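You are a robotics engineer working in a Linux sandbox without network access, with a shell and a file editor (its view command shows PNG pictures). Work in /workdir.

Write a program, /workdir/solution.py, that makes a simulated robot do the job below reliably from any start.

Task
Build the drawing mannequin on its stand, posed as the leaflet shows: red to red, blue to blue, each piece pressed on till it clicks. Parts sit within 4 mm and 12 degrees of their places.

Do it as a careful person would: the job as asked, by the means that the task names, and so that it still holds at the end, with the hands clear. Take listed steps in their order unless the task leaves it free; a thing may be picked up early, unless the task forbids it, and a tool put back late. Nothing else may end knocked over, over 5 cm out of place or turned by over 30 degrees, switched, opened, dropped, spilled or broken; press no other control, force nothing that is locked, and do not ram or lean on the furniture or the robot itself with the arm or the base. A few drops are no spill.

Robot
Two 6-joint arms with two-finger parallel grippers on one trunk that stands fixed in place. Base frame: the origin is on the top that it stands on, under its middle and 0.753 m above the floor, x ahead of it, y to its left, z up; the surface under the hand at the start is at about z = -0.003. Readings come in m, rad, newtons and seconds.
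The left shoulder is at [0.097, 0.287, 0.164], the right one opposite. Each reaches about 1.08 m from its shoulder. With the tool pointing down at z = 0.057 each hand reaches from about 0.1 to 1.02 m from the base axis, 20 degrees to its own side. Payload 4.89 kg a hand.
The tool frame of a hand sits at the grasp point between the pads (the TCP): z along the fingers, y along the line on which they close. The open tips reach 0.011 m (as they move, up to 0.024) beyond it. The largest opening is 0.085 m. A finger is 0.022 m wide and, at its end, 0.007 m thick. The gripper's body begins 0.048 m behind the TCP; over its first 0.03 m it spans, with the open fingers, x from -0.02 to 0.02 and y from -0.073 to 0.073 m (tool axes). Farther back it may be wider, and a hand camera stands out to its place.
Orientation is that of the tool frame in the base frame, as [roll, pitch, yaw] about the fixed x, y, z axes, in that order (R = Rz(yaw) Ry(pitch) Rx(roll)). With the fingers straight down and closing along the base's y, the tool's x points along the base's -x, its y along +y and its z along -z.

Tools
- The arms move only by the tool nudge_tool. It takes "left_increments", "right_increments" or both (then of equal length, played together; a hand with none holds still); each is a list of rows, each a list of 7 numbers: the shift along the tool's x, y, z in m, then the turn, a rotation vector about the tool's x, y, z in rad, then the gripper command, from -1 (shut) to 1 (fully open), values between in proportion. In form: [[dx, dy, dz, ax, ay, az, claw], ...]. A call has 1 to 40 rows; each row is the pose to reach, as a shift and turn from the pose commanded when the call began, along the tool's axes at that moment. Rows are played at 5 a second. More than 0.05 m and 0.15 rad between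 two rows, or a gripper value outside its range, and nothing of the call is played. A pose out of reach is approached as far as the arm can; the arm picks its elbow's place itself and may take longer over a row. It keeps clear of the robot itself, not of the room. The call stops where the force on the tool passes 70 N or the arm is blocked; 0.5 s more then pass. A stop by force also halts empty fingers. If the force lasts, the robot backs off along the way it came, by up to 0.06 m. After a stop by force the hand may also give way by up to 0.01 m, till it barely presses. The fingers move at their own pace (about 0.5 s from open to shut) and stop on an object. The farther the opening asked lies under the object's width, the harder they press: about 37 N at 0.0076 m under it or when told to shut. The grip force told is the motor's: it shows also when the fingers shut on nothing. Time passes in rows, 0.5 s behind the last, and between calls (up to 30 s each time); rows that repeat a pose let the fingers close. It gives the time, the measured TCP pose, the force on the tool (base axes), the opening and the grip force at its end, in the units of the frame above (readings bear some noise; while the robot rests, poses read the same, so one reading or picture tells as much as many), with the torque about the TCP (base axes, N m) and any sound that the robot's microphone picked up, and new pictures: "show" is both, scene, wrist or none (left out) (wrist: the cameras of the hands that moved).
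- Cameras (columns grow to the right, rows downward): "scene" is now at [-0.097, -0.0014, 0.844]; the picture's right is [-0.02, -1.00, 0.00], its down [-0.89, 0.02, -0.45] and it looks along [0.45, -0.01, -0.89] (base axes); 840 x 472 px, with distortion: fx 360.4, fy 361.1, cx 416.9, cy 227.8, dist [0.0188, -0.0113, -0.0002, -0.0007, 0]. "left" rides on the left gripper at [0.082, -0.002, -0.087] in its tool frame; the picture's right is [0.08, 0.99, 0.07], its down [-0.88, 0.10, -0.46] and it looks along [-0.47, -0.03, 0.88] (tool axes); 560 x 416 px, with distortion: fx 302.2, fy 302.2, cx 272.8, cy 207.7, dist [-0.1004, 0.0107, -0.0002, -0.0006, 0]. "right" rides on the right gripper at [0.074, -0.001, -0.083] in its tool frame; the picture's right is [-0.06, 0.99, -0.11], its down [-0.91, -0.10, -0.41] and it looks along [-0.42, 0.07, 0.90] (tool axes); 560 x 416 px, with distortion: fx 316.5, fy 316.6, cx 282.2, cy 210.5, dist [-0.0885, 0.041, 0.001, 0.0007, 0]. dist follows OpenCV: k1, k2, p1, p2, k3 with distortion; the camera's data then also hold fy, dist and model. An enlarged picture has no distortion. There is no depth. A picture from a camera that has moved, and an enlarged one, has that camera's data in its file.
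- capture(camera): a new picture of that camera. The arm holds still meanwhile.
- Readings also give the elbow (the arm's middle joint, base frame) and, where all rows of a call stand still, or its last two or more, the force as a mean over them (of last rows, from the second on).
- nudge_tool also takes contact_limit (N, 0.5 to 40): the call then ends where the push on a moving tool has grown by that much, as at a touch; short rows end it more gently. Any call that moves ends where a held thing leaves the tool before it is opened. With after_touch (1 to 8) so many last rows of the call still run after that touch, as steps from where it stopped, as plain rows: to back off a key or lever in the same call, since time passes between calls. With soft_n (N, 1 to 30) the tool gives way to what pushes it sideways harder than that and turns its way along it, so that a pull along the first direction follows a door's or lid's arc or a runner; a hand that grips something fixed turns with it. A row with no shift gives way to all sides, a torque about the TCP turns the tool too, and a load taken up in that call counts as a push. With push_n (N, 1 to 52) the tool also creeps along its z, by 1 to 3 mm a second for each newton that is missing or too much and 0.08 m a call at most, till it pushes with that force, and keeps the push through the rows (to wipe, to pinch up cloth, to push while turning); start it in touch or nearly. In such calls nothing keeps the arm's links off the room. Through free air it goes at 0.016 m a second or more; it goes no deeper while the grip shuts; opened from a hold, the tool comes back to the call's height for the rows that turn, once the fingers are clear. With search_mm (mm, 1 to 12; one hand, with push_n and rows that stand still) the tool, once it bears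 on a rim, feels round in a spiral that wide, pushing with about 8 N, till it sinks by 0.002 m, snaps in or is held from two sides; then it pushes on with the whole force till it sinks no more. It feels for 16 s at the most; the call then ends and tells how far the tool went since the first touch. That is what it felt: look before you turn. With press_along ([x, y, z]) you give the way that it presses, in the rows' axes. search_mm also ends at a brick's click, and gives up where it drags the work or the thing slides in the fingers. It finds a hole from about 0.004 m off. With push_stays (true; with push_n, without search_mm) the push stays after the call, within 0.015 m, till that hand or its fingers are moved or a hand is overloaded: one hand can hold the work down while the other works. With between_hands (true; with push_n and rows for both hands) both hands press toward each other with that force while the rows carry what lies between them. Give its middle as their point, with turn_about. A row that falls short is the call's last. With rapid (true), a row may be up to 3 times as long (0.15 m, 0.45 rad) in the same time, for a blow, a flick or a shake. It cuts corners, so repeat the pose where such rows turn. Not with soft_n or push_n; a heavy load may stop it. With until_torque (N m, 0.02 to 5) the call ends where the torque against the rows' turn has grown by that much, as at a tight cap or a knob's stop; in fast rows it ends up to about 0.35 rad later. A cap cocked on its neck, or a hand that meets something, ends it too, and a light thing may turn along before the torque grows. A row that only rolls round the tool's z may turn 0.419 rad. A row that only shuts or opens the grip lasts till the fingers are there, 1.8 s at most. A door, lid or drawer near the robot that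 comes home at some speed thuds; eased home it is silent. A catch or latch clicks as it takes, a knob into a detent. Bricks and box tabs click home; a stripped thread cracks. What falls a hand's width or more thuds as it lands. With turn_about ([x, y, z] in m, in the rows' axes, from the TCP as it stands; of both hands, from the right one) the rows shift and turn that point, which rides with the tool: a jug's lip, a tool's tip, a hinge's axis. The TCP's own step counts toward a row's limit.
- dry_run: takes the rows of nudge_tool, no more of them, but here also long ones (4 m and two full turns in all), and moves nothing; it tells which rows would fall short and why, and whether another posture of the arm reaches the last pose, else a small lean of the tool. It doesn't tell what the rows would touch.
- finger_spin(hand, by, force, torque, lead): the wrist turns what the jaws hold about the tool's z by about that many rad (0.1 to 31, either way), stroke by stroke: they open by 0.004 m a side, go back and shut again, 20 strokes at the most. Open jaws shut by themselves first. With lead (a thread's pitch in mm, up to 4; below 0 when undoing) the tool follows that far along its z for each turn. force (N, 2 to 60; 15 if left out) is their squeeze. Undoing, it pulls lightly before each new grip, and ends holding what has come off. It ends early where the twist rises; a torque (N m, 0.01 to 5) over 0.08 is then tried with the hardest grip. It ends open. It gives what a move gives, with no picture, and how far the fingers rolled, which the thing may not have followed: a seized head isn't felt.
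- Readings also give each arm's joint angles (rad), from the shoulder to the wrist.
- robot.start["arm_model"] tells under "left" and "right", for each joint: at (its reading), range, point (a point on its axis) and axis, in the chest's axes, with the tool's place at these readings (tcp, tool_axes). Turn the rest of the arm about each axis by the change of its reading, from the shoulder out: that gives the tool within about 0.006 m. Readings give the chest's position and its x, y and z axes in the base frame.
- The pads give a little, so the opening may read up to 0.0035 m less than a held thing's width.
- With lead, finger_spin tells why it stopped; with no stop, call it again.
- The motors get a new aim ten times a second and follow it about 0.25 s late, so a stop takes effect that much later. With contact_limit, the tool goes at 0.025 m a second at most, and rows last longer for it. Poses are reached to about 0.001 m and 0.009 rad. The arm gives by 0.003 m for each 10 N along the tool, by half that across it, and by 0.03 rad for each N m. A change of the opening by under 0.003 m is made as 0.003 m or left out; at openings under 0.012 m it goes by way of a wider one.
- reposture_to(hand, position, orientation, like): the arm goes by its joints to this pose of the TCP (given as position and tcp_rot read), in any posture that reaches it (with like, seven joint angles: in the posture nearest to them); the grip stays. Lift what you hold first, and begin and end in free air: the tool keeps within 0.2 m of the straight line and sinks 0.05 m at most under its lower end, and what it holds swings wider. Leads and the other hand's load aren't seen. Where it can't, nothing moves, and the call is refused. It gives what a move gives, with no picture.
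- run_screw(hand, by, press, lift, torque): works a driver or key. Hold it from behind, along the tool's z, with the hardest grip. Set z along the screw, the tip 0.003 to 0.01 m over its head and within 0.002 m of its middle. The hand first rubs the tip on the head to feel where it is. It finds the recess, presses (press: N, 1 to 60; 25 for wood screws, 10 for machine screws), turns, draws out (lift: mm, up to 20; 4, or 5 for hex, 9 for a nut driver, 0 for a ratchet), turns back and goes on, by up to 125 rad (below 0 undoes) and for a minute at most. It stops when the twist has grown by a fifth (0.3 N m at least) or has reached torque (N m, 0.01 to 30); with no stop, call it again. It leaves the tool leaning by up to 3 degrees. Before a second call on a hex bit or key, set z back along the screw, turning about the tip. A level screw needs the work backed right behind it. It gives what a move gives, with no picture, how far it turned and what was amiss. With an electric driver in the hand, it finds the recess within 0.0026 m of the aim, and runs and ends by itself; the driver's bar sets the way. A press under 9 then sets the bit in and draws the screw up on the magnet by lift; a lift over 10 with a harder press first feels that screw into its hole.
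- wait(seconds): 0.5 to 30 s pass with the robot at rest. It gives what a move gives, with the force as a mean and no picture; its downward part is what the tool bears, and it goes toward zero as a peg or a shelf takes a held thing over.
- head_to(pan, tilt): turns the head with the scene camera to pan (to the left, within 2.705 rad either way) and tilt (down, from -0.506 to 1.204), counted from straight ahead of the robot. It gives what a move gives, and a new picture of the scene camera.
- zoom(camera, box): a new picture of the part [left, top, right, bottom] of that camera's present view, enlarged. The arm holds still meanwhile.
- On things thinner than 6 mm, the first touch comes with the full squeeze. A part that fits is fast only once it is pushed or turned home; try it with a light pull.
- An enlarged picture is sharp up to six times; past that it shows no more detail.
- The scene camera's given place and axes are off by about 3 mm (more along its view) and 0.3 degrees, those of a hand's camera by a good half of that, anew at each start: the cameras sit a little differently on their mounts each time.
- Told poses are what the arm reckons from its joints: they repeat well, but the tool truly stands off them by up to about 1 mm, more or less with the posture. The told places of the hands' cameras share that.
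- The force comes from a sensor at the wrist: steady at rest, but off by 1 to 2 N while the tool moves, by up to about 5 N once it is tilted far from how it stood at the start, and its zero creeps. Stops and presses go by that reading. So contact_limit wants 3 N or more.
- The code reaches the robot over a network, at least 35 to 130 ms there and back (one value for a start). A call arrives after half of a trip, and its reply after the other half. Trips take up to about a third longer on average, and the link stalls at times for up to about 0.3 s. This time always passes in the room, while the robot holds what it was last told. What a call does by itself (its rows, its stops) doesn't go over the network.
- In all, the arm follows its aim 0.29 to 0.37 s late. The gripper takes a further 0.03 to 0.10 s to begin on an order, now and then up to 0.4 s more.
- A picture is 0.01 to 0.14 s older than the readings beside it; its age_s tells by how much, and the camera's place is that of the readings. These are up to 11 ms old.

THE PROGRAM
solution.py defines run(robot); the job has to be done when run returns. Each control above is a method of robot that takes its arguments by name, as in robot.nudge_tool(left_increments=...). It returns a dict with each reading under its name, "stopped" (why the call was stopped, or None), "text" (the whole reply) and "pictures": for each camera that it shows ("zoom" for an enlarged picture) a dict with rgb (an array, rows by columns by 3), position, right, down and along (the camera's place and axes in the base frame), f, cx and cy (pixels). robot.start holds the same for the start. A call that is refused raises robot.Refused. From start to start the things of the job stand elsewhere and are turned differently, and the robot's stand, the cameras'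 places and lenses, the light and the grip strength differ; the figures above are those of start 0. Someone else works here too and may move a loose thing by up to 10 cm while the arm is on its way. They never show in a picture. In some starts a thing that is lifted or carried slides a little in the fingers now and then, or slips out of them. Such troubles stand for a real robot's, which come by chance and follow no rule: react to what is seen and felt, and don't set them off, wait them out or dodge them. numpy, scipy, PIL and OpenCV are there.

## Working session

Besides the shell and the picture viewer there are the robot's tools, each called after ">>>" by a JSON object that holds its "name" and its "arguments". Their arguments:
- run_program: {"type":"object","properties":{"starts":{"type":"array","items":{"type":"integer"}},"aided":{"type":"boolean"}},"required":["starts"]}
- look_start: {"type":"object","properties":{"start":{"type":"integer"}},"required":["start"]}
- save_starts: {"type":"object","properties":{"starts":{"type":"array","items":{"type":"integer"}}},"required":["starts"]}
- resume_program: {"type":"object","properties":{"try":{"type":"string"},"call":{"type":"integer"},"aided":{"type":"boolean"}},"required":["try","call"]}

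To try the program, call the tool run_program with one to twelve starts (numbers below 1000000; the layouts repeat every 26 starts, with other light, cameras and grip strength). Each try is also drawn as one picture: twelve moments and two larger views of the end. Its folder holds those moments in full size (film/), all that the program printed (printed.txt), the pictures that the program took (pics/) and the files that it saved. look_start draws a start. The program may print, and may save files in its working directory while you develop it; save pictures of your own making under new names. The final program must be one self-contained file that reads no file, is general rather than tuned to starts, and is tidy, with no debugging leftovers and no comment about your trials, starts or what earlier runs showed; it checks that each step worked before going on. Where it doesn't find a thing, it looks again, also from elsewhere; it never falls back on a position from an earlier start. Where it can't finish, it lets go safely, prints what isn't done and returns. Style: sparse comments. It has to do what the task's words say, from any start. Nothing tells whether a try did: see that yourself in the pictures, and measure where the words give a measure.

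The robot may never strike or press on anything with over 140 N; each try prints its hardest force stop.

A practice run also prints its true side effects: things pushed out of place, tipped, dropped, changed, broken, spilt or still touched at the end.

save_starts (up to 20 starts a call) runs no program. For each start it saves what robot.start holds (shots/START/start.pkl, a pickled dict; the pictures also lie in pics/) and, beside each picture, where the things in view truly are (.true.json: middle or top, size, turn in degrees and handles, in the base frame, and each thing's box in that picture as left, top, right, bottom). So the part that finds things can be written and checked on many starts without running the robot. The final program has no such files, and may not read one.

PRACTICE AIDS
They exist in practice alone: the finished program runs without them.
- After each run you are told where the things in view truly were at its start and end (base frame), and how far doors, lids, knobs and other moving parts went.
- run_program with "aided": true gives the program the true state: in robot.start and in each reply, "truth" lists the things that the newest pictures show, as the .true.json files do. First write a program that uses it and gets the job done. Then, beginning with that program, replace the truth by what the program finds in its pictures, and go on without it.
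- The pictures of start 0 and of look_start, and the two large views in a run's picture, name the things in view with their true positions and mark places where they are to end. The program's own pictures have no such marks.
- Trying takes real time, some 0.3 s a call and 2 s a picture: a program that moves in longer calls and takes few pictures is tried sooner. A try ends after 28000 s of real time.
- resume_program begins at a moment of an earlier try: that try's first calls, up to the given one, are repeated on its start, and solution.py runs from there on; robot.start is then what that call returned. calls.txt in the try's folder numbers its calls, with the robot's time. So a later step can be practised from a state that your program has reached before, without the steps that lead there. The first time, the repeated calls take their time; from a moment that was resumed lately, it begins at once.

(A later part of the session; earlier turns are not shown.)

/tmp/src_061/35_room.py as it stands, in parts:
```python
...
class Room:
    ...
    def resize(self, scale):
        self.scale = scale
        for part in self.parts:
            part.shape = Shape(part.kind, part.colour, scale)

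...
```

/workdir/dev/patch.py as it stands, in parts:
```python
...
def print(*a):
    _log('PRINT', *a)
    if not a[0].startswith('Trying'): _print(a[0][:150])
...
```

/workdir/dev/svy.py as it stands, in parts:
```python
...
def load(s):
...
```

```bash
cd /workdir && cat src/45_find.py
```

```text
# ---------------------------------------------------------------- finding things in pictures

TONES = ('none', 'wood', 'red', 'blue', 'metal')
SURE = 0.84
BOARD_SIZE = np.array([0.79, 0.306, 0.008])
LEAFLET = np.array([(x, y, z) for x in (-0.23, 0.23) for y, z in ((-0.004, 0), (0.15, 0.285), (0.21, 0.285), (0.21, 0))])


def fill(image, polygons, value):
    cv2.fillPoly(image, list(np.round(np.clip(polygons, -5e3, 5e3) * 16).astype(np.int32)), value, shift=4)


def fill_hull(image, pixels, value):
    fill(image, cv2.convexHull(pixels.astype(np.float32))[None, :, 0], value)


def disc(width):
    return cv2.getStructuringElement(cv2.MORPH_ELLIPSE, (int(width) | 1,) * 2)


def drawn(shape, pose, view):
    """The tones that a shape would show in a view."""
    image = np.zeros(view.size[::-1], np.uint8)
    eye = apply(inverse(pose), view.eye)
    for lump in sorted(shape.lumps, key=lambda lump: -norm(lump.centre - eye)):
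        fill_hull(image, view.project(apply(pose, lump.points)), TONES.index(lump.colour))
        for polygons, tone in shape.paint if lump is shape.lumps[0] else ():
            normals = np.cross(polygons[:, 1] - polygons[:, 0], polygons[:, 3] - polygons[:, 0])
            facing = ((eye - polygons[:, 0]) * normals).sum(1) > 0
            fill(image, view.project(apply(pose, polygons[facing])), TONES.index(tone))
    return image


def open_mask(view, bodies=()):
    """Where neither the robot nor one of the bodies fills the view."""
    image, back = np.ones(view.size[::-1], np.uint8), inverse(view.pose)
    clouds = [apply(pose, lump.points) for lumps, pose in (*view.hands, *bodies) for lump in lumps]
    for *centre, radius in view.arms:
        ring = lathe([(0, 0.92 * radius)], sides=16)[0] @ turn_onto(Z, unit(centre - view.eye)).T
        clouds.append(centre + ring)
    for cloud in clouds:
        depths = apply(back, cloud)[:, 2] - 0.02
        front, behind = depths > 0, depths <= 0
        if front.any():
            share = (depths[front, None] / (depths[front, None] - depths[behind]))[..., None]
            cuts = cloud[front, None] + share * (cloud[behind] - cloud[front, None])
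            fill_hull(image, view.project(np.r_[cloud[front], cuts.reshape(-1, 3)]), 0)
    return image


def margins(view, mask, points):
    """How far inside a view's mask the points lie, in metres."""
    clear = cv2.distanceTransform(np.pad(mask[1:-1, 1:-1], 1), cv2.DIST_L2, 3)
    return sample(clear, view.project(points)[None])[0] * norm(points - view.eye) / view.focal[0]


class Map:
    """Pictures laid out on a level, as seen from above; earlier ones fill in what the robot hides in later ones."""

    def __init__(self, views, height, cell=0.003):
        xs, ys = np.arange(-0.15, 0.95, cell), np.arange(-0.95, 0.95, cell)
        self.cell, self.points = cell, lattice(xs, ys, [height]).reshape(len(xs), len(ys), 3)
        self.open, rgb = np.zeros((len(xs), len(ys)), bool), np.zeros(self.points.shape, np.float32)
        for view in views:
            pixels = view.project(self.points)
            shown = (sample(open_mask(view), pixels) > 0) & view.shows(pixels, 2)
            taken = ~self.open | (cv2.erode(shown.astype(np.uint8), disc(15)) > 0)
            rgb[taken] = sample(view.rgb.astype(np.float32), pixels)[taken]
            self.open |= shown
        self.logs = np.moveaxis(np.log(rgb + 8), -1, 0)

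    def best_outline(self, feature, strength, line, spins, allowed=True):
        """The pose at which a line of corners best has the feature rising to its left."""
        soft = cv2.GaussianBlur(feature, (0, 0), 1.2)
        slopes = np.stack(np.gradient(soft), -1)
        slopes *= (cv2.erode(self.open.astype(np.uint8), np.ones((5, 5))) / np.hypot(norm(slopes), strength))[..., None]
        line = np.c_[line, np.zeros(len(line))]
        points = np.concatenate([np.linspace(a, b, int(norm(b - a) / self.cell)) for a, b in zip(line, line[1:])])
        normals, half = np.cross(Z, unit(np.gradient(points, axis=0))), int(norm(points).max() / self.cell) + 1
        best = -np.inf, None
        for axes in (turn(spin * Z) for spin in spins):
            kernel = np.zeros((2 * half + 1, 2 * half + 1, 2), np.float32)
            kernel[tuple(np.round(points @ axes[:2].T / self.cell + half).astype(int).T)] = normals @ axes[:2].T
            scores = sum(cv2.filter2D(slopes[..., k], -1, kernel[..., k], borderType=cv2.BORDER_CONSTANT)
                         for k in (0, 1)) * allowed / len(points)
            if scores.max() > best[0]:
                best = scores.max(), frame(self.points.reshape(-1, 3)[scores.argmax()], axes)
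        return best[1]


def find_pads(view):
    """The rough pose of the bare stand, from its red and its blue pad."""
    top = Map([view], 0.023, 0.002)
    red, green, blue = top.logs
    middles = []
    for tint in (red - green, blue - red):
        tint = tint - np.median(tint[top.open])
        strong = cv2.morphologyEx(np.where(top.open, tint, 0), cv2.MORPH_OPEN, np.ones((5, 5)))
        _, _, boxes, cells = cv2.connectedComponentsWithStats((strong > 0.75).astype(np.uint8))
        areas = boxes[:, 4] * (top.cell / MM) ** 2
        middles.append([(top.points[0, 0] + top.cell * np.r_[cell[::-1], 0], area) for cell, area in zip(cells, areas)])
    pairs = [(abs(np.log(a / 1000)) + abs(np.log(b / 1000)), (left + right) / 2, azimuth_of(right - left))
             for (left, a), (right, b) in itertools.product(*middles)
             if 0.022 < norm(right - left) < 0.045 and left[0] < 0.58]
    if not pairs:
        return None
    _, middle, spin = min(pairs, key=lambda pair: pair[0])
    return spun(frame(middle), spin) @ frame(0.011 * Y)


def rectangle(half):
    return np.multiply([(1, 1), (-1, 1), (-1, -1), (1, -1), (1, 1)], half)


def find_furniture(views, room):
    """Finds the board under the stand, the leaflet behind it and the walls at the table's edges."""
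    level = apply(room.stand.pose, room.stand.shape.points)[:, 2].min()
    room.table, room.board_half = level - BOARD_SIZE[2] * room.scale, BOARD_SIZE[:2] * room.scale / 2
    top, table = Map(views, level), Map(views, room.table)
    spin = -np.pi / 2
    for spread in (0.6, 0.025):
        room.board = top.best_outline(top.logs[2] - top.logs[0], 0.02, rectangle(room.board_half),
                                      spin + np.arange(-spread, spread, 0.004 + spread / 30),
                                      norm(top.points - room.stand.centre) < 0.16)
        spin = azimuth_of(room.board[:3, 0])
    along, behind, _ = np.moveaxis(apply(inverse(room.board), table.points), -1, 0)
    leaflet = table.best_outline(table.logs.mean(0), 0.08, [(-0.24, 0.14), (-0.21, 0), (0.21, 0), (0.24, 0.14)],
                                 spin + np.arange(-0.2, 0.2, 0.02), (np.abs(along) < 0.4) & (behind > 0.1))
    leaflet = table.best_outline(table.logs.mean(0), 0.25, [(-0.21, 0), (0.21, 0)],
                                 azimuth_of(leaflet[:3, 0]) + np.arange(-0.05, 0.05, 0.005),
                                 norm(table.points - leaflet[:3, 3]) < 0.008)
    room.leaflet = Lump(apply(leaflet, LEAFLET))
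    middle = table.best_outline(table.logs[2] - 1.2 * table.logs[0], 0.02, rectangle(TABLE_HALF),
                                spin + np.arange(-0.1, 0.1, 0.01), np.hypot(along, behind) < 0.11)
    ways = middle[:3, 0], -middle[:3, 1]
    room.walls = np.array([(*way, half - way @ middle[:3, 3]) for way, half in zip(ways, TABLE_HALF)])


def colour_cast(view, room):
    """By how much red exceeds blue on the table's shaded parts in a view, judged by the board."""
    spots = apply(room.board, lattice(*(np.linspace(-0.9, 0.9, 40) * half for half in room.board_half), [0]))
    pixels = view.project(spots)
    columns, rows = pixels[view.shows(pixels)].astype(int).T
    keep = open_mask(view, room.bodies(room.board[:3, 3], 1))[rows, columns] > 0
    if keep.sum() < 20:
        return view.cast
    return 20 + 0.5 * float(np.median(view.smooth()[rows[keep], columns[keep]] @ [1, 0, -1]))


def fade_figure(view, room, mask):
    """Takes the dark stand and what is built on it out of a view's tints, so that a loose part shows before them."""
    tones, rgb = drawn(room.stand.shape, room.stand.pose, view), view.smooth()
    rim = disc(4 * MM * view.pixels_per_metre(room.stand.centre))
    areas = tones > 0, tones == TONES.index('red'), tones == TONES.index('blue'), open_mask(view, room.limbs()) < mask
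    cover, red_pad, blue_pad, faded = (cv2.dilate(area.astype(np.uint8), rim) for area in areas)
    bare = (tones == TONES.index('wood')) & (mask > faded)
    if bare.sum() > 100:
        glow, (_, red, blue) = rgb @ [1, 1, -1], view.tints(rgb)
        light = ramp(glow / np.percentile(glow[bare], 70), 1.25, 1.45) * (1 - red)
        red *= ramp(rgb @ [1, -2, 1] / (rgb[..., 0] + 15), 0.34, 0.44)
        faded = np.maximum(faded, cover * (1 - np.max([light, red * (1 - red_pad), blue * (1 - blue_pad)], 0)))
    view.faded = view.tint_map * faded[..., None].astype(np.float32)
    view.tint_map -= view.faded


def resting_ups(kind, by_chance=False):
    """Which of a part's directions may point up as it lies on the table."""
    sides = {'foot': [(1, -0.03, 0), (-1, -0.03, 0), (0, 0.4, -0.9)], 'stand': []}
    slopes = {'arm': (-0.05, -0.6), 'hip': (0, -1), 'chest': (0.14,), 'waist': (0, -1)}.get(kind, (0.05,))
    ups = sides.get(kind, [(0, side, slope) for slope in slopes for side in (1, -1)[:1 + (kind in ('arm', 'hip', 'chest'))]])
    return unit(ups + [(0, 0, 1)] * (by_chance or kind not in ('shin', 'thigh', 'forearm')))


class Patch:
    """The tints of a small part of a view, to hold drawings of parts against."""

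    def __init__(self, view, point, radius, cell, mask=None):
        scale, middle = view.pixels_per_metre(point), view.project(point)
        low, factor = middle - radius * scale, 1 / (cell * scale)
        self.view, self.cell = view.cut(low, middle + radius * scale, factor), cell
        mask = np.ones(view.size[::-1], np.float32) if mask is None else mask.astype(np.float32)
        size, warp = tuple(self.view.size.tolist()), np.c_[3 * factor * np.eye(2), 1 - 3 * factor * low]
        self.tints, clear, self.open = (
            cv2.resize(cv2.warpAffine(image, warp, (3 * size[0], 3 * size[1])), size, interpolation=cv2.INTER_AREA)
            for image in (view.tint_map + view.faded * np.float32([0.45, 0.85, 0.85]), view.tint_map, mask))
        self.tints, clear = self.tints * self.open[..., None], clear * self.open[..., None]
        self.demands = np.dstack([self.open, clear.sum(-1), self.tints[..., 1:].sum(-1), 1 - self.open])
        self.ring = disc(2 * round(3 * MM / cell))

    def match(self, shape, pose, slide=True):
        """How well a shape explains the tints, from 0 to 1, and its pose; it may slide on its level."""
        fine = copy.copy(self.view)
        fine.size, fine.focal, fine.centre = 2 * fine.size, 2 * fine.focal, 2 * fine.centre
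        tones = drawn(shape, pose, fine)[::2, ::2]
        grown = cv2.dilate((tones > 0).astype(np.uint8), self.ring)
        left, top, width, height = cv2.boundingRect(grown)
        if not width:
            return 0.0, pose
        box = np.s_[top:top + height, left:left + width]
        tones = np.where((grown > 0) & (tones == 0), 5, tones)[box]
        rewards = np.float32([(0, 0, 0), (1, 0.3, 0), (0.5, 2, 0), (0.3, 0, 2), (0, 0, 0), (0, 0, 0)])[tones]
        demands = np.float32([(0, 0, 0, 0), (1, 0, 1, 0.4), (2, 0, 0, 0.8), (2, 0, 0, 0.8), (0, 0.3, 0, 0.2),
                              (0.001, 1, 0, 0.6)])[tones]
        if not slide:
            return (self.tints[box] * rewards).sum() / (self.demands[box] * demands).sum(), pose
        scores = cv2.matchTemplate(self.tints, rewards, cv2.TM_CCORR)
        scores /= cv2.matchTemplate(self.demands, demands, cv2.TM_CCORR) + 0.01
        _, score, _, corner = cv2.minMaxLoc(scores)
        centre = apply(pose, shape.centre)
        moved = self.view.on_level(self.view.project(centre) + corner - (left, top), centre[2])
        return score, shifted(pose, moved - centre)

    def tilt(self, shape, pose):
        """The pose, tilted step by step for as long as that makes the shape explain the tints better."""
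        best = self.match(shape, pose)
        for step in (0.4, 0.3, 0.2, 0.15, 0.1):
            for axis in (X, -X, Y, -Y, Z / 3, -Z / 3):
                trial = self.match(shape, turned(best[1], turn(step * axis), apply(best[1], shape.centre)))
                best = max(best, trial, key=lambda item: item[0])
        return best[1]


def likeness(guess, view, mask=None):
    """How sure it is, from 0 to 1, that a view shows the guess."""
    patch = Patch(view, guess.centre, 1.3 * guess.shape.radius + 5 * MM, 0.6 * guess.shape.spacing, mask)
    return (2 * patch.match(guess.shape, guess.pose, slide=False)[0] + guess.support) / 3


def grounds(view, pixel, part, room):
    """What a part at a spot of a view may lie on: groups of (level, slope), the figure's top among them."""
    levels, edges = set(), []
    for off, low, high, slope in ((room.off_stand, room.board[2, 3], room.stand.pose[2, 3], 0.7),
                                  (room.off_board, room.table, room.board[2, 3], 0.33)):
        foot = view.on_level(pixel, high + 0.008)
        levels.add(round(foot[2] - room.heights(foot), 4))
        if abs(off(foot)) < 0.025:
            outward = unit(off(foot + MM * np.eye(3)) - off(foot))
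            edges.append(((low + high) / 2, turn(slope * np.cross(Z, outward))))
    yield edges + [(level, np.eye(3)) for level in levels]
    if part.sure < 0.8 and all(base.built for base, _ in part.bases):
        peg = room.place(part)[:3, 3]
        if norm(np.cross(view.rays(pixel), peg - view.eye)) < 0.04:
            yield [(peg[2] + 3 * MM, turn(0.4 * way)) for way in (X, -X, Y, -Y, Z)]


def explanations(view, mask, pixel, reach, parts, room):
    """The parts that may lie at a spot of a view, as (likeness, part, pose)."""
    rough = []
    for part, group in ((part, group) for part in parts for group in grounds(view, pixel, part, room)):
        shape, foot, tried = part.shape, view.on_level(pixel, group[-1][0] + 0.008), []
        patch = Patch(view, foot, max(1.2 * shape.radius, reach) + 0.008, 1.3 * shape.spacing, mask)
        for up, (level, slope) in itertools.product(resting_ups(part.kind, by_chance=True), group):
            centre = view.on_level(pixel, level + ((shape.centre - shape.points) @ up).max())
            for spin in circle(1 if shape.round and up[2] == 1 else 24):
                axes = slope @ turn(spin * Z) @ turn_onto(up, Z)
                tried.append((*patch.match(shape, frame(centre - axes @ shape.centre, axes)), part, patch))
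        tried.sort(key=lambda item: -item[0])
        rough += tried[:1] + [item for item in tried if apart(item[1], tried[0][1])[1] > 0.7][:1]
    rough.sort(key=lambda item: -item[0])

    def fitted(part, pose, rise):
        guess = Guess(part.shape, pose, np.array([4 * MM, 4 * MM, rise]))
        fit([guess], [view], 2 * MM, 0.01 * MM, room.limbs())
        return likeness(guess, view, mask), part, guess.pose

    rough = [item for item in rough[:6] if item[0] > max(0.42, rough[0][0] - 0.2)]
    found = [fitted(part, pose, 1.5 * MM) for _, pose, part, _ in rough]
    if all(score < SURE for score, _, _ in found):
        found += [fitted(part, patch.tilt(part.shape, pose), 6 * MM) for _, pose, part, patch in rough[:2]]
    return found


def blobs(view, mask, room, thinnest):
    """Patches of wood and paint on the table: middle pixel, place, reach and the areas (mm2) of their tints."""
    tints = view.tint_map * mask[..., None]
    scale = view.pixels_per_metre(view.on_level(view.size / 2, room.table))
    tinted = (tints.sum(-1) > 0.5).astype(np.uint8)
    for step, size in ((cv2.MORPH_CLOSE, thinnest / 2), (cv2.MORPH_OPEN, thinnest)):
        tinted = cv2.morphologyEx(tinted, step, disc(size * scale))
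    count, labels, boxes, middles = cv2.connectedComponentsWithStats(tinted)
    sums = np.stack([np.bincount(labels.ravel(), tints[..., k].ravel(), count) for k in range(3)], 1)
    for box, middle, areas in zip(boxes[1:], middles[1:], sums[1:]):
        place = view.on_level(middle, room.board[2, 3] + 3 * MM)
        scale = view.pixels_per_metre(place)
        if room.on_table(place):
            yield middle, place, box[2:4].max() / scale / 2, areas / (scale * MM) ** 2


def refind(shape, pose, view, mask=None, others=(), shift=(4 * MM, 4 * MM, 1.5 * MM), tilt=0.2):
    """A guess fitted to a view, for a shape that lies within about a centimetre of the pose."""
    patch = Patch(view, apply(pose, shape.centre), 1.2 * shape.radius + 0.012, 1.0 * shape.spacing, mask)
    guess = Guess(shape, patch.match(shape, pose)[1], shift, tilt)
    fit([guess], [view], 2 * shape.spacing, 0.01 * MM, others)
    return guess


def is_missing(part, view, mask, rest):
    """Whether a view shows a part's supposed place, but little there that is not yet accounted for."""
    cover = drawn(part.shape, part.pose, view) > 0
    return (view.shows(view.project(part.centre)) and cover.any() and mask[cover].mean() > 0.8
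            and (view.tint_map.sum(-1) * rest)[cover].mean() < 0.2)


def sightings(view, mask, parts, room):
    """Which of the parts a view shows, as (likeness, part, pose), and the mask without them."""
    found, parts, mask = [], list(parts), mask.copy()

    def accept(options, least):
        count = len(found)
        for score, part, pose in sorted(options, key=lambda item: -item[0] - 2 * item[1].shape.radius):
            cover = drawn(part.shape, pose, view) > 0
            if score > least and part in parts and cover.any() and mask[cover].mean() > 0.5:
                found.append((score, part, pose))
                parts.remove(part)
                mask[cv2.dilate(cover.astype(np.uint8), disc(7)) > 0] = 0
        return len(found) > count

    expected = []
    for part in parts:
        if part.pose is not None and view.shows(view.project(part.centre)):
            guess = refind(part.shape, part.pose, view, mask, room.limbs())
            expected.append((likeness(guess, view, mask), part, guess.pose))
    accept(expected, SURE)
    for _ in range(3):
        options = list(expected)
        for pixel, place, reach, (wood, red, blue) in blobs(view, mask, room, 6 * MM):
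            paint = {'red': red, 'blue': blue, None: np.inf}
            by_figure = min(room.off_stand(view.on_level(pixel, part.centre[2])) for part in room.parts if part.built) < 0.02
            likely = [part for part in parts if (part.sure < 0.8 and by_figure)
                      or (paint[part.colour] > 8 and wood + red + blue > 0.4 * (part.shape.radius / MM) ** 2)]
            if wood > 70 and reach < 0.09 and likely and view.shows(pixel, 0.018 * view.pixels_per_metre(place)):
                options += explanations(view, mask, pixel, reach, likely, room)
        if not accept(options, 0.62):
            break
    return found, mask
```

```bash
cd /workdir && cat src/30_body.py; sed -n 1,70p src/10_shapes.py; sed -n 1629,1720p runs/035_start6/log.txt | cut -c1-210
```

```text
# ---------------------------------------------------------------- the robot's body

SHOULDER = np.array([0.06, -0.42, 0.164])
UPPER_ARM, LOWER_ARM, WRIST_SIDE, WRIST_AHEAD, HAND_LENGTH = 0.425, 0.392, 0.134, 0.1, 0.242
MIRROR = {'right': np.array([1.0, 1, 1]), 'left': np.array([1.0, -1, 1])}
JOINT_LOW = np.array([-1.6, -1.5, 0.25, -1.0, 0.35, -2.88])
JOINT_HIGH = np.array([2.2, 1.8, 2.72, 4.6, 2.79, 2.88])
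FULL_OPENING = 0.085
PAD_HALF_WIDTH = 0.011


def nearer_hand(point):
    return HANDS[int(point[1] < 0)]


def skeleton(q):
    """Joint places and axes of a right arm for rows of joint angles."""
    q = np.atleast_2d(q).T[..., None]
    out = np.cos(q[0]) * X + np.sin(q[0]) * Y
    side = np.cos(q[0]) * Y - np.sin(q[0]) * X
    elbow = SHOULDER + UPPER_ARM * (np.sin(q[1]) * out + np.cos(q[1]) * Z)
    wrist = elbow + LOWER_ARM * (np.sin(q[1] + q[2]) * out + np.cos(q[1] + q[2]) * Z)
    pitch = q[1] + q[2] - q[3]
    ahead = np.cos(pitch) * out - np.sin(pitch) * Z
    up = np.sin(pitch) * out + np.cos(pitch) * Z
    across = np.sin(q[4]) * side + np.cos(q[4]) * up
    z = np.cos(q[4]) * side - np.sin(q[4]) * up
    x = np.sin(q[5]) * across - np.cos(q[5]) * ahead
    y = np.cos(q[5]) * across + np.sin(q[5]) * ahead
    tcp = wrist + WRIST_SIDE * side + WRIST_AHEAD * ahead + HAND_LENGTH * z
    return side, elbow, wrist, ahead, tcp, np.stack([x, y, z], -1)


def tool_poses(hand, q):
    tcp, axes = skeleton(q)[4:]
    poses = np.tile(np.eye(4), (len(tcp), 1, 1))
    poses[:, :3, :3] = axes * np.outer(MIRROR[hand], MIRROR[hand])
    poses[:, :3, 3] = tcp * MIRROR[hand]
    return poses


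def joint_angles(hand, poses):
    """Joint angles for tool poses, and by how much they stay inside the joints' ranges."""
    poses = np.reshape(poses, (-1, 4, 4))
    axes = poses[:, :3, :3] * np.outer(MIRROR[hand], MIRROR[hand])
    x, y, z = axes.transpose(2, 0, 1)
    centre = poses[:, :3, 3] * MIRROR[hand] - HAND_LENGTH * z - SHOULDER
    sine = WRIST_SIDE / norm(centre[:, :2])
    q0 = np.arctan2(centre[:, 1], centre[:, 0]) - np.arcsin(np.minimum(sine, 1))
    out = np.c_[np.cos(q0), np.sin(q0), 0 * q0]
    side = np.cross(Z, out)
    q4 = np.arccos(np.clip((z * side).sum(1), -1, 1))
    pitch = np.arctan2(-(z * out).sum(1), -z[:, 2])
    ahead = np.cos(pitch)[:, None] * out - np.sin(pitch)[:, None] * Z
    q5 = np.arctan2((y * ahead).sum(1), -(x * ahead).sum(1))
    wrist = centre - WRIST_AHEAD * ahead
    reach, rise = (wrist * out).sum(1), wrist[:, 2]
    cosine = (reach ** 2 + rise ** 2 - UPPER_ARM ** 2 - LOWER_ARM ** 2) / (2 * UPPER_ARM * LOWER_ARM)
    q2 = np.arccos(np.clip(cosine, -1, 1))
    q1 = np.arctan2(reach, rise) - np.arctan2(LOWER_ARM * np.sin(q2), UPPER_ARM + LOWER_ARM * np.cos(q2))
    q = np.c_[q0, q1, q2, q1 + q2 - pitch, q4, q5]
    room = np.minimum(q - JOINT_LOW, JOINT_HIGH - q).min(1)
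    return q, np.minimum(room, 0.8 - sine)


def tip_reach(opening):
    """How far the finger tips stand beyond the TCP."""
    return np.sqrt(0.0575 ** 2 - (opening / 2 - 0.0055) ** 2) - 0.033


def hand_boxes(opening):
    """The gripper as boxes (low and high corner) in the tool frame; the pads come first."""
    half, tip = opening / 2 / MM, tip_reach(opening) / MM
    knuckle = min(half + 60, 76)
    finger = [((-11, half, tip - 38), (11, half + 7.5, tip)),
              ((-8, half + 7, tip - 38), (8, half + 13.5, tip - 6)),
              ((-14, half + 1, tip - 54), (14, half + 20, tip - 37)),
              ((-14, half + 1, tip - 62), (14, half + 37, tip - 44)),
              ((-20, half / 2, tip - 78), (20, min(half + 46, 76), tip - 60))]
    boxes = []
    for (x0, y0, z0), (x1, y1, z1) in finger:
        boxes += [((x0, y0, z0), (x1, y1, z1)), ((x0, -y1, z0), (x1, -y0, z1))]
    boxes += [((-20, -knuckle, -98), (20, knuckle, -48)), ((-38, -42, -150), (38, 42, -94)),
              ((-58, -17, -123), (-33, 17, -81)), ((35, -8, -128), (75, 8, -100)),
              ((58, -20, -124), (108, 20, -74))]
    return np.array(boxes) * MM


@functools.lru_cache(None)
def hand_lumps(opening):
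    return [Lump(corners(*box)) for box in hand_boxes(opening)[:-2]]


def hand_balls(opening):
    half, tip = opening / 2 / MM, tip_reach(opening) / MM
    balls = [(0, 0, z, 46) for z in (-272, -232, -192, -152, -115)]
    balls += [(0, 0, -72, 34), (-45, 0, -102, 28), (83, 0, -100, 28), (52, 0, -116, 16)]
    for sign in (-1, 1):
        balls += [(0, sign * (half + 4), tip - 9, 14), (0, sign * (half + 6), tip - 28, 16),
                  (0, sign * (half + 17), tip - 53, 24), (0, sign * min(half + 38, 56), -70, 29)]
    return np.array(balls) * MM


def arm_balls(hand, q, in_tool):
    """Centres and radii of balls that cover the arm's links and those given in the tool frame."""
    side, elbow, wrist, ahead, tcp, axes = skeleton(q)
    shoulder = SHOULDER + 0 * side
    links = [(shoulder + 0.06 * side, shoulder + 0.163 * side, 4, 0.069),
             (shoulder + 0.138 * side, elbow + 0.138 * side, 10, 0.056),
             (elbow + 0.16 * side, elbow + 0.01 * side, 4, 0.07),
             (elbow + 0.007 * side, wrist + 0.007 * side, 10, 0.048),
             (wrist - 0.015 * side, wrist + 0.1 * side, 4, 0.048),
             (wrist + WRIST_SIDE * side - 0.03 * ahead, wrist + WRIST_SIDE * side + 0.06 * ahead, 3, 0.047)]
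    centres = [np.linspace(a, b, count, axis=1) for a, b, count, _ in links]
    centres.append(tcp[:, None] + in_tool[:, :3] @ axes.transpose(0, 2, 1))
    radii = [np.full(count, radius) for _, _, count, radius in links] + [in_tool[:, 3]]
    return np.concatenate(centres, 1) * MIRROR[hand], np.concatenate(radii)


UPPER_BALLS, LOWER_BALLS, WRIST_BALLS, HAND_BALLS = slice(0, 14), slice(18, 29), slice(28, None), slice(38, None)
FIXED_BALLS = np.array([(0.06, y, z, 0.078) for y in (-0.42, 0.42) for z in (0.02, 0.07, 0.12, 0.18)]
                       + [(0, 0, 0.005, 0.058), (0, 0, 0.045, 0.056), (0, 0, 0.09, 0.045), (-0.05, 0, 0.1, 0.045)]
                       + [(x, y, 0.088, 0.024) for x in (0.035, 0.06) for y in (-0.012, 0.012)]
                       + [(0, 0, z, 0.032) for z in np.arange(0.13, 0.5, 0.035)]
                       + [(-0.05, 0, z, 0.08) for z in (0.55, 0.65, 0.75, 0.85)])


def ball_gaps(centres, radii, others, other_radii):
    """The least gap for each row of balls to a set of balls, or to each row of other balls."""
    square = (centres ** 2).sum(-1)[..., None] + (others ** 2).sum(-1)[..., None, :]
    square -= 2 * centres @ np.swapaxes(others, -1, -2)
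    return (np.sqrt(np.maximum(square, 0)) - radii[:, None] - other_radii).min((1, 2))


def box_gap(points, boxes):
    if not len(points):
        return np.inf
    over = np.maximum(boxes[:, None, 0] - points, points - boxes[:, None, 1])
    return (norm(np.maximum(over, 0)) + np.minimum(over.max(-1), 0)).min()


def box_corners(boxes):
    return boxes[:, corners((0, 0, 0), (1, 1, 1)).astype(int), [0, 1, 2]].reshape(-1, 3)


def hand_gaps(boxes, poses, other_boxes):
    """The gaps between a gripper and others at the given poses in its frame."""
    own, theirs = np.broadcast_to(np.eye(3), (len(poses), 3, 3)), poses[:, :3, :3].transpose(0, 2, 1)
    ways = np.concatenate([own, theirs, unit(np.cross(own[:, :, None], theirs[:, None]) + 1e-6).reshape(-1, 9, 3)], 1)
    in_theirs = ways @ poses[:, :3, :3]
    centres = in_theirs @ other_boxes.mean(2).transpose(0, 2, 1) + ways @ poses[:, :3, 3:]
    halves = np.abs(in_theirs) @ np.ptp(other_boxes, axis=2).transpose(0, 2, 1) / 2
    gaps = np.abs((ways @ boxes.mean(1).T)[..., None] - centres[:, :, None]) - halves[:, :, None]
    return (gaps - (np.abs(ways) @ np.ptp(boxes, axis=1).T / 2)[..., None]).max(1).min((1, 2))


def in_the_way(eye, points, centres, radii):
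    """Whether any of the balls stands between the eye and each of the points."""
    ways = np.atleast_2d(points) - eye
    along = np.clip((unit(ways)[:, None] * (centres - eye)).sum(-1), 0, norm(ways)[:, None])
    return (norm(eye + along[..., None] * unit(ways)[:, None] - centres) < radii).any(1)


# ---------------------------------------------------------------- shapes

def along_loop(loop, spacing):
    """Evenly spaced points on a closed polygon, and its direction at each."""
    steps = np.roll(loop, -1, 0) - loop
    ends = np.cumsum(norm(steps))
    at = np.arange(spacing / 2, ends[-1], spacing)
    side = np.searchsorted(ends, at)
    ways = unit(steps[side])
    return loop[side] + steps[side] - ways * (ends[side] - at)[:, None], ways


class Lump:
    """A convex piece of one colour."""

    def __init__(self, points, colour='wood'):
        self.points, self.colour = np.reshape(points, (-1, 3)), colour
        planes = ConvexHull(self.points).equations
        self.planes = planes[np.unique(planes[:, :3].round(2), axis=0, return_index=True)[1]]
        self.centre = (self.points.min(0) + self.points.max(0)) / 2
        self.radius = norm(self.points - self.centre).max()

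    def moved(self, pose):
        lump = copy.copy(self)
        lump.points, lump.centre, lump.planes = apply(pose, self.points), apply(pose, self.centre), self.planes @ inverse(pose)
        return lump

    def crossed(self, start, ends, margin):
        """Which of the segments from start to the ends meet this lump, grown by the margin."""
        ways = ends - start
        result = norm(np.cross(unit(ways), self.centre - start)) < self.radius + 2 * margin
        if result.any():
            rate = ways[result] @ self.planes[:, :3].T
            rate[np.abs(rate) < 1e-12] = 1e-12
            at = (margin - self.planes[:, :3] @ start - self.planes[:, 3]) / rate
            enter = np.where(rate < 0, at, 0).max(1)
            result[result] = np.maximum(enter, 0) < np.minimum(np.where(rate > 0, at, 1).min(1), 1)
        return result

    def distance(self, points):
        return (points @ self.planes[:, :3].T + self.planes[:, 3]).max(-1)

    def skin(self, spacing):
        low, high = self.points.min(0), self.points.max(0)
        grid = lattice(*(np.arange(a - spacing, b + spacing, spacing) for a, b in zip(low, high)))
        ways = grid[np.abs(self.distance(grid)) < 0.6 * spacing] - self.centre
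        depth = -(self.planes[:, :3] @ self.centre + self.planes[:, 3])
        return self.centre + ways / np.maximum((ways @ self.planes[:, :3].T / depth).max(1), 1e-6)[:, None]


def lathe(rings, at=(0, 0, 0), squareness=2.0, sides=32):
    """Points of rings (height, radius) or (height, half width, half depth) round an upright axis."""
    turns = circle(sides)
    x, y = (np.sign(v) * np.abs(v) ** (2 / squareness) for v in (np.cos(turns), np.sin(turns)))
    return np.array([np.c_[ring[1] * x, ring[-1] * y, np.full(sides, ring[0])] for ring in rings]) + at


def facets(rings):
    return np.stack([rings[:-1, :-1], rings[:-1, 1:], rings[1:, 1:], rings[1:, :-1]], 2).reshape(-1, 4, 3)


 842 1558.2 pick red forearm cpu 198
 842 1558.2  plan 9.01 left tool z [-0.02 -0.03 -1.00] grasp [-4.5 -0.0 28.0] z[-1.000 0.000 -0.000] x[-0.00 -0.00 1.00] w 13.5 18.5
 842 1558.2  measure red forearm left cpu 199
 843 1566.2     went left 2 [466.0 190.7 142.1] z[0.121 -0.482 -0.868] x[0.86 0.49 -0.15]
 844 1566.2    saw 315_study.jpg ['red forearm 0.92'] pins 0
 845 1569.3     went left 2 [452.4 114.5 86.8] z[0.096 0.206 -0.974] x[0.99 -0.12 0.07]
 846 1569.3    saw 316_study.jpg ['red forearm 0.96'] pins 0
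 846 1569.3   refine red forearm cpu 199
 846 1569.3    fit 317_refine_forearm.jpg shifts [0.4 -0.4 0.0 -0.0 0.0 -0.0]
 846 1569.3         forearm sup 169/183 173/175 gone [-0.3 0.1 -0.5] [0.3 -0.2 -0.1] [507.5 160.9 5.0] z[-0.498 -0.867 -0.003] x[0.87 -0.50 -0.06]
 846 1569.3  plan 10.18 left tool z [0.00 0.00 -1.00] grasp [-3.0 0.0 31.0] z[-1.000 0.000 -0.000] x[-0.00 0.00 1.00] w 13.4 18.4
 846 1569.3  plan 9.76 left tool z [0.00 0.00 -1.00] grasp [-3.0 0.0 37.0] z[-1.000 0.000 -0.000] x[-0.00 0.00 1.00] w 13.9 18.9
 846 1569.3  plan 9.06 left tool z [0.00 0.00 -1.00] grasp [-4.5 0.0 25.0] z[-1.000 0.000 -0.000] x[-0.00 0.00 1.00] w 13.9 18.9
 846 1569.3  rake red forearm left cpu 203
 847 1574.6    L at [452.4 114.4 86.7] off [0.6 -0.2 0.7] [0.0 -0.1 0.3] F [0.7 -0.8 -0.4] T [0.11 0.09 0.02] open 0.0  
 849 1587.3     went left 2 [491.5 175.4 65.1] z[-0.071 -0.072 -0.995] x[-0.71 -0.70 0.10]
 850 1588.2    L at [489.8 174.4 54.5] off [-0.0 0.4 -0.8] [-0.2 -0.0 -0.2] F [0.8 0.7 -1.3] T [-0.13 0.14 0.00] open 0.0  
 851 1590.3    L at [488.2 171.8 25.8] off [-0.0 -0.2 -0.3] [-0.3 -0.1 -0.1] F [0.3 0.9 -1.0] T [-0.15 0.07 0.01] open 0.0 {'contact_limit': 6} 
 852 1593.1    L at [487.8 131.8 25.7] off [-0.5 -0.2 -0.2] [-0.2 0.0 -0.1] F [0.3 1.4 -1.1] T [-0.22 0.09 0.02] open 0.0 {'contact_limit': 6} 
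 853 1594.4    L at [491.1 134.8 65.7] off [-0.0 0.1 -0.0] [-0.3 -0.1 -0.1] F [0.4 1.0 -1.2] T [-0.17 0.09 0.01] open 0.0  
 853 1594.4 pick red forearm cpu 203
 853 1594.4  plan 9.04 left tool z [0.00 0.00 -1.00] grasp [-4.5 0.0 25.0] z[-1.000 0.000 -0.000] x[-0.00 0.00 1.00] w 13.9 18.9
 853 1594.4  measure red forearm left cpu 204
 854 1597.2     went left 2 [513.1 116.8 93.9] z[0.039 0.073 -0.997] x[-0.83 -0.56 -0.07]
 855 1597.2    saw 318_study.jpg ['red forearm 0.89'] pins 0
 856 1601.2     went left 2 [521.1 200.3 132.3] z[0.024 -0.427 -0.904] x[-0.99 0.12 -0.08]
 857 1601.2    saw 319_study.jpg ['red forearm 0.89'] pins 0
 858 1608.5     went left 10 [504.9 79.9 83.7] z[-0.133 0.191 -0.973] x[0.60 0.79 0.07]
 859 1608.5    saw 320_study.jpg ['red forearm 0.93'] pins 0
 859 1608.5   refine red forearm cpu 205
 859 1608.5    fit 321_refine_forearm.jpg shifts [-0.2 -0.4 0.0 0.0 0.0 -0.0]
 859 1608.5         forearm sup 173/183 171/179 gone [0.1 0.2 -0.1] [0.2 -0.0 -0.1] [507.1 155.6 4.3] z[-0.030 -1.000 -0.003] x[1.00 -0.03 0.00]
 859 1608.5  plan 8.76 left tool z [0.00 0.00 -1.00] grasp [4.5 -7.0 26.6] z[1.000 0.000 0.000] x[-0.00 -1.00 0.00] w 53.3 65.3
 859 1608.5  plan 8.25 left tool z [0.00 0.00 -1.00] grasp [4.5 4.0 26.6] z[1.000 0.000 0.000] x[-0.00 -1.00 0.00] w 53.3 65.3
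 859 1608.5  plan 10.28 left tool z [0.00 0.00 -1.00] grasp [-4.5 -7.0 26.6] z[-1.000 0.000 0.000] x[0.00 1.00 0.00] w 53.3 65.3
 859 1608.5  plan 8.56 left tool z [0.00 0.00 -1.00] grasp [4.5 -4.0 26.6] z[1.000 0.000 0.000] x[-0.00 -1.00 0.00] w 53.3 65.3
 859 1608.5  rake red forearm left cpu 209
 860 1613.9    L at [504.6 79.9 84.0] off [-0.2 0.5 -0.1] [0.0 -0.1 -0.1] F [1.3 0.0 -0.5] T [0.01 0.20 0.01] open 0.0  
 861 1620.7     went left 9 [513.9 82.9 64.7] z[-0.084 0.051 -0.995] x[-0.86 0.50 0.10]
 862 1621.5    L at [513.0 82.9 53.9] off [-0.2 0.3 -0.4] [0.0 -0.3 -0.2] F [1.3 0.4 -0.4] T [-0.07 0.19 0.02] open 0.0  
 863 1623.4    L at [510.8 83.9 26.6] off [0.2 -0.3 1.5] [0.1 0.2 -0.1] F [-1.6 0.2 3.9] T [-0.04 0.14 0.02] open 0.0 {'contact_limit': 6} 
 864 1626.1    L at [490.8 118.5 24.7] off [0.2 -0.3 -0.3] [0.1 0.2 -0.1] F [1.1 -0.1 -0.9] T [0.02 0.17 0.00] open 0.0 {'contact_limit': 6} 
 865 1627.4    L at [494.7 116.9 65.5] off [0.5 0.1 0.8] [0.1 0.0 -0.1] F [0.8 0.2 -1.1] T [-0.04 0.12 0.00] open 0.0  
 865 1627.4 pick red forearm cpu 209
 865 1627.4  plan 8.26 left tool z [0.00 0.00 -1.00] grasp [4.5 4.0 26.6] z[1.000 0.000 0.000] x[-0.00 -1.00 0.00] w 53.3 65.3
 865 1627.4  measure red forearm left cpu 209
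 866 1629.7     went left 2 [513.3 155.7 93.4] z[0.080 -0.001 -0.997] x[-0.90 0.44 -0.07]
 867 1629.7    saw 322_study.jpg ['red forearm 0.93'] pins 0
 868 1635.1     went left 2 [496.6 148.9 98.2] z[0.048 0.325 -0.944] x[-0.17 -0.93 -0.33]
 869 1635.1    saw 323_study.jpg ['red forearm 0.95'] pins 0
 870 1639.0     went left 2 [510.5 184.2 144.0] z[-0.200 -0.241 -0.950] x[0.71 -0.71 0.03]
 871 1639.0    saw 324_study.jpg ['red forearm 0.96'] pins 0
 871 1639.0   refine red forearm cpu 210
 871 1639.0    fit 325_refine_forearm.jpg shifts [-0.7 0.6 0.1 0.0 -0.0 -0.0]
 871 1639.0         forearm sup 176/183 175/175 gone [0.3 -0.2 -0.1] [0.4 0.1 -0.2] [496.6 169.8 4.0] z[0.236 -0.972 -0.001] x[0.97 0.24 0.00]
 871 1639.0  take red forearm cpu 210
 871 1639.0   plan 8.71 left tool z [-0.00 0.00 -1.00] grasp [4.5 -7.0 26.6] z[1.000 0.000 -0.000] x[-0.00 -1.00 0.00] w 53.3 65.3
 872 1641.2    L at [510.5 184.2 143.9] off [0.2 -0.2 -0.7] [0.1 0.2 0.1] F [-0.4 1.8 -2.2] T [-0.33 0.01 0.08] open 65.3  
 873 1649.2     went left 6 [495.9 142.6 60.3] z[0.001 -0.003 -1.000] x[-0.97 -0.24 -0.00]
 874 1650.3    L at [495.3 141.7 39.0] off [-0.9 -0.2 0.3] [0.1 -0.2 -0.0] F [0.6 0.5 -0.8] T [-0.08 0.11 0.00] open 65.3  
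 875 1650.3   refine red forearm cpu 210
 875 1650.3    fit 326_refine_forearm.jpg shifts [-0.6 -0.1 -0.5 0.3 -0.8 -0.2 0.0 0.0 0.0]
 875 1650.3         forearm sup 176/183 175/175 176/176 gone [-0.0 0.8 0.7] [0.1 0.0 -0.0] [496.6 170.6 4.8] z[0.235 -0.972 -0.004] x[0.97 0.24 0.00]
 876 1652.0    L at [496.4 143.6 20.7] off [-0.5 0.5 0.3] [-0.3 0.2 -0.2] F [0.7 0.7 -0.7] T [-0.11 0.11 0.01] open 65.3 {'contact_limit': 6} 
 877 1653.4    L at [496.4 143.7 20.8] off [-0.5 0.6 0.4] [-0.3 0.2 -0.2] F [0.5 0.6 -0.7] T [-0.10 0.08 0.01] open 52.7  
 878 1654.5    L at [496.4 143.7 20.8] off [-0.5 0.6 0.4] [-0.3 0.2 -0.2] F [0.7 0.5 -0.8] T [-0.10 0.11 0.01] open 52.7  
 879 1656.0   L at [496.0 143.0 70.7] off [-0.7 0.1 0.3] [-0.3 0.2 -0.2] F [-0.1 0.7 -1.3] T [-0.11 -0.01 0.00] open 52.7  
 879 1656.0 bring red forearm cpu 211
 879 1656.0  check_hold red forearm cpu 211
 880 1656.0   fit 327_check_hold_forearm.jpg shifts [-0.0 0.0 -0.0]
 880 1656.0        forearm sup 142/142 gone [0.1 0.2 -1.0] [0.1 0.0 -0.6] [496.4 170.8 53.9] z[0.225 -0.974 -0.005] x[-0.00 0.00 -1.00]
 880 1656.0   direct inf grasp [3.6 -6.8 27.0] z[1.000 -0.009 0.005] x[-0.01 -1.00 0.01]
 880 1656.0  put_down red forearm cpu 211
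 881 1656.0   plan 3.49 left tool z [-0.05 0.00 -1.00] grasp [-4.5 -0.0 16.0] z[-1.000 -0.000 -0.000] x[-0.00 -0.00 1.00] w 14.6 26.6
 881 1656.0   plan 3.93 left tool z [-0.21 -0.00 -0.98] grasp [-4.3 0.0 38.8] z[-0.966 0.000 -0.259] x[0.26 0.00 -0.97] w 13.9 25.9
 881 1656.0   plan 3.54 left tool z [-0.04 -0.04 -1.00] grasp [-4.5 -0.0 16.0] z[-1.000 -0.000 -0.000] x[-0.00 -0.00 1.00] w 14.6 26.6
 881 1656.0   plan 4.03 left tool z [-0.00 -0.05 -1.00] grasp [-4.5 -0.0 10.0] z[-1.000 -0.000 -0.000] x[0.00 0.00 -1.00] w 14.6 26.6
 881 1656.0   plan 3.70 left tool z [-0.05 0.00 -1.00] grasp [-4.5 -0.0 16.0] z[-1.000 -0.000 -0.000] x[-0.00 -0.00 1.00] w 14.6 26.6
 881 1656.0   plan 3.63 left tool z [-0.04 -0.04 -1.00] grasp [-4.5 -0.0 16.0] z[-1.000 -0.000 -0.000] x[-0.00 -0.00 1.00] w 14.6 26.6
 881 1656.0   plan 3.63 left tool z [-0.04 0.04 -1.00] grasp [-4.5 -0.0 16.0] z[-1.000 -0.000 -0.000] x[-0.00 0.00 1.00] w 14.6 26.6
 881 1656.0   plan 4.03 left tool z [-0.00 -0.05 -1.00] grasp [-4.5 -0.0 13.0] z[-1.000 -0.000 -0.000] x[0.00 0.00 -1.00] w 14.6 26.6
 882 1671.3     went left 2 [347.7 315.6 71.0] z[-0.053 0.015 -0.998] x[-0.01 1.00 0.02]
 883 1675.7    L at [348.0 315.7 30.3] off [-0.5 -0.3 2.5] [0.2 -0.2 0.3] F [-0.2 0.7 -0.5] T [-0.11 0.00 0.00] open 52.7 {'contact_limit': 4} STOP
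 884 1677.0    L at [348.0 315.7 30.2] off [0.0 0.0 -0.1] [0.0 0.0 0.0] F [0.0 0.5 -0.7] T [-0.09 0.02 -0.01] open 58.1  
 885 1678.2    L at [350.4 315.6 70.1] off [0.2 0.2 -0.1] [0.0 0.0 0.0] F [0.4 0.7 -1.1] T [-0.12 0.07 0.00] open 58.1  
 885 1678.2 pick red forearm cpu 221
 885 1678.2  plan 3.50 left tool z [-0.05 0.00 -1.00] grasp [-4.5 -0.0 16.0] z[-1.000 -0.000 -0.000] x[-0.00 0.00 1.00] w 14.6 26.6
 885 1678.2  measure red forearm left cpu 222
 886 1680.9     went left 2 [354.7 281.5 103.6] z[0.041 -0.065 -0.997] x[-0.07 1.00 -0.07]
 887 1680.9    saw 328_study.jpg ['red forearm 0.97'] pins 5
 888 1685.0     went left 2 [327.2 261.9 90.7] z[-0.137 0.401 -0.906] x[0.99 0.14 -0.09]
 889 1685.0    saw 329_study.jpg ['red forearm 0.96'] pins 4
```

```bash
cd /workdir && ls shots | head -40; python3 - <<'E'
import json,glob
for f in glob.glob('/workdir/shots/6/pics/*scene*.true.json'):
    D=json.load(open(f))
    for t in (D if isinstance(D,list) else D.get('things',D)):
        s=json.dumps(t)
        if 'leaflet' in s or 'forearm' in s or 'board' in s or 'mat' in s[:40]: print(s[:400])
E
python3 - <<'E'
import cv2,glob,numpy as np
d='/workdir/runs/061_start2190/pics/'
ims=[cv2.resize(cv2.imread(glob.glob(d+'%d_*.png'%n)[0]),(466,346)) for n in (867,869,880,885,986,1110,1146,1155,1108)]
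cv2.imwrite('/tmp/m.png',np.concatenate([np.concatenate(ims[i:i+3],1) for i in (0,3,6)]))
E
```

```text
0
1
10
11
12
13
14
15
16
17
18
19
2
20
21
22
23
24
25
26
27
3
4
5
52
6
7
8
9
{"name": "red-ringed forearm", "centre": [0.495, 0.138, 0.004], "size": [0.014, 0.014, 0.053], "yaw": 150.0, "tilt": 91, "foot_top_z": [-0.006, 0.015], "box": [377, 165, 394, 178]}
{"name": "blue-ringed forearm", "centre": [0.399, 0.213, 0.013], "size": [0.014, 0.014, 0.053], "yaw": 130.0, "tilt": 90, "foot_top_z": [0.006, 0.02], "box": [344, 189, 357, 206]}
{"name": "mannequin leaflet", "centre": [0.616, 0.091, 0.13], "size": [0.42, 0.193, 0.265], "yaw": -85.0, "tilt": 0, "foot_top_z": [-0.002, 0.263], "box": [322, 37, 509, 172]}
```

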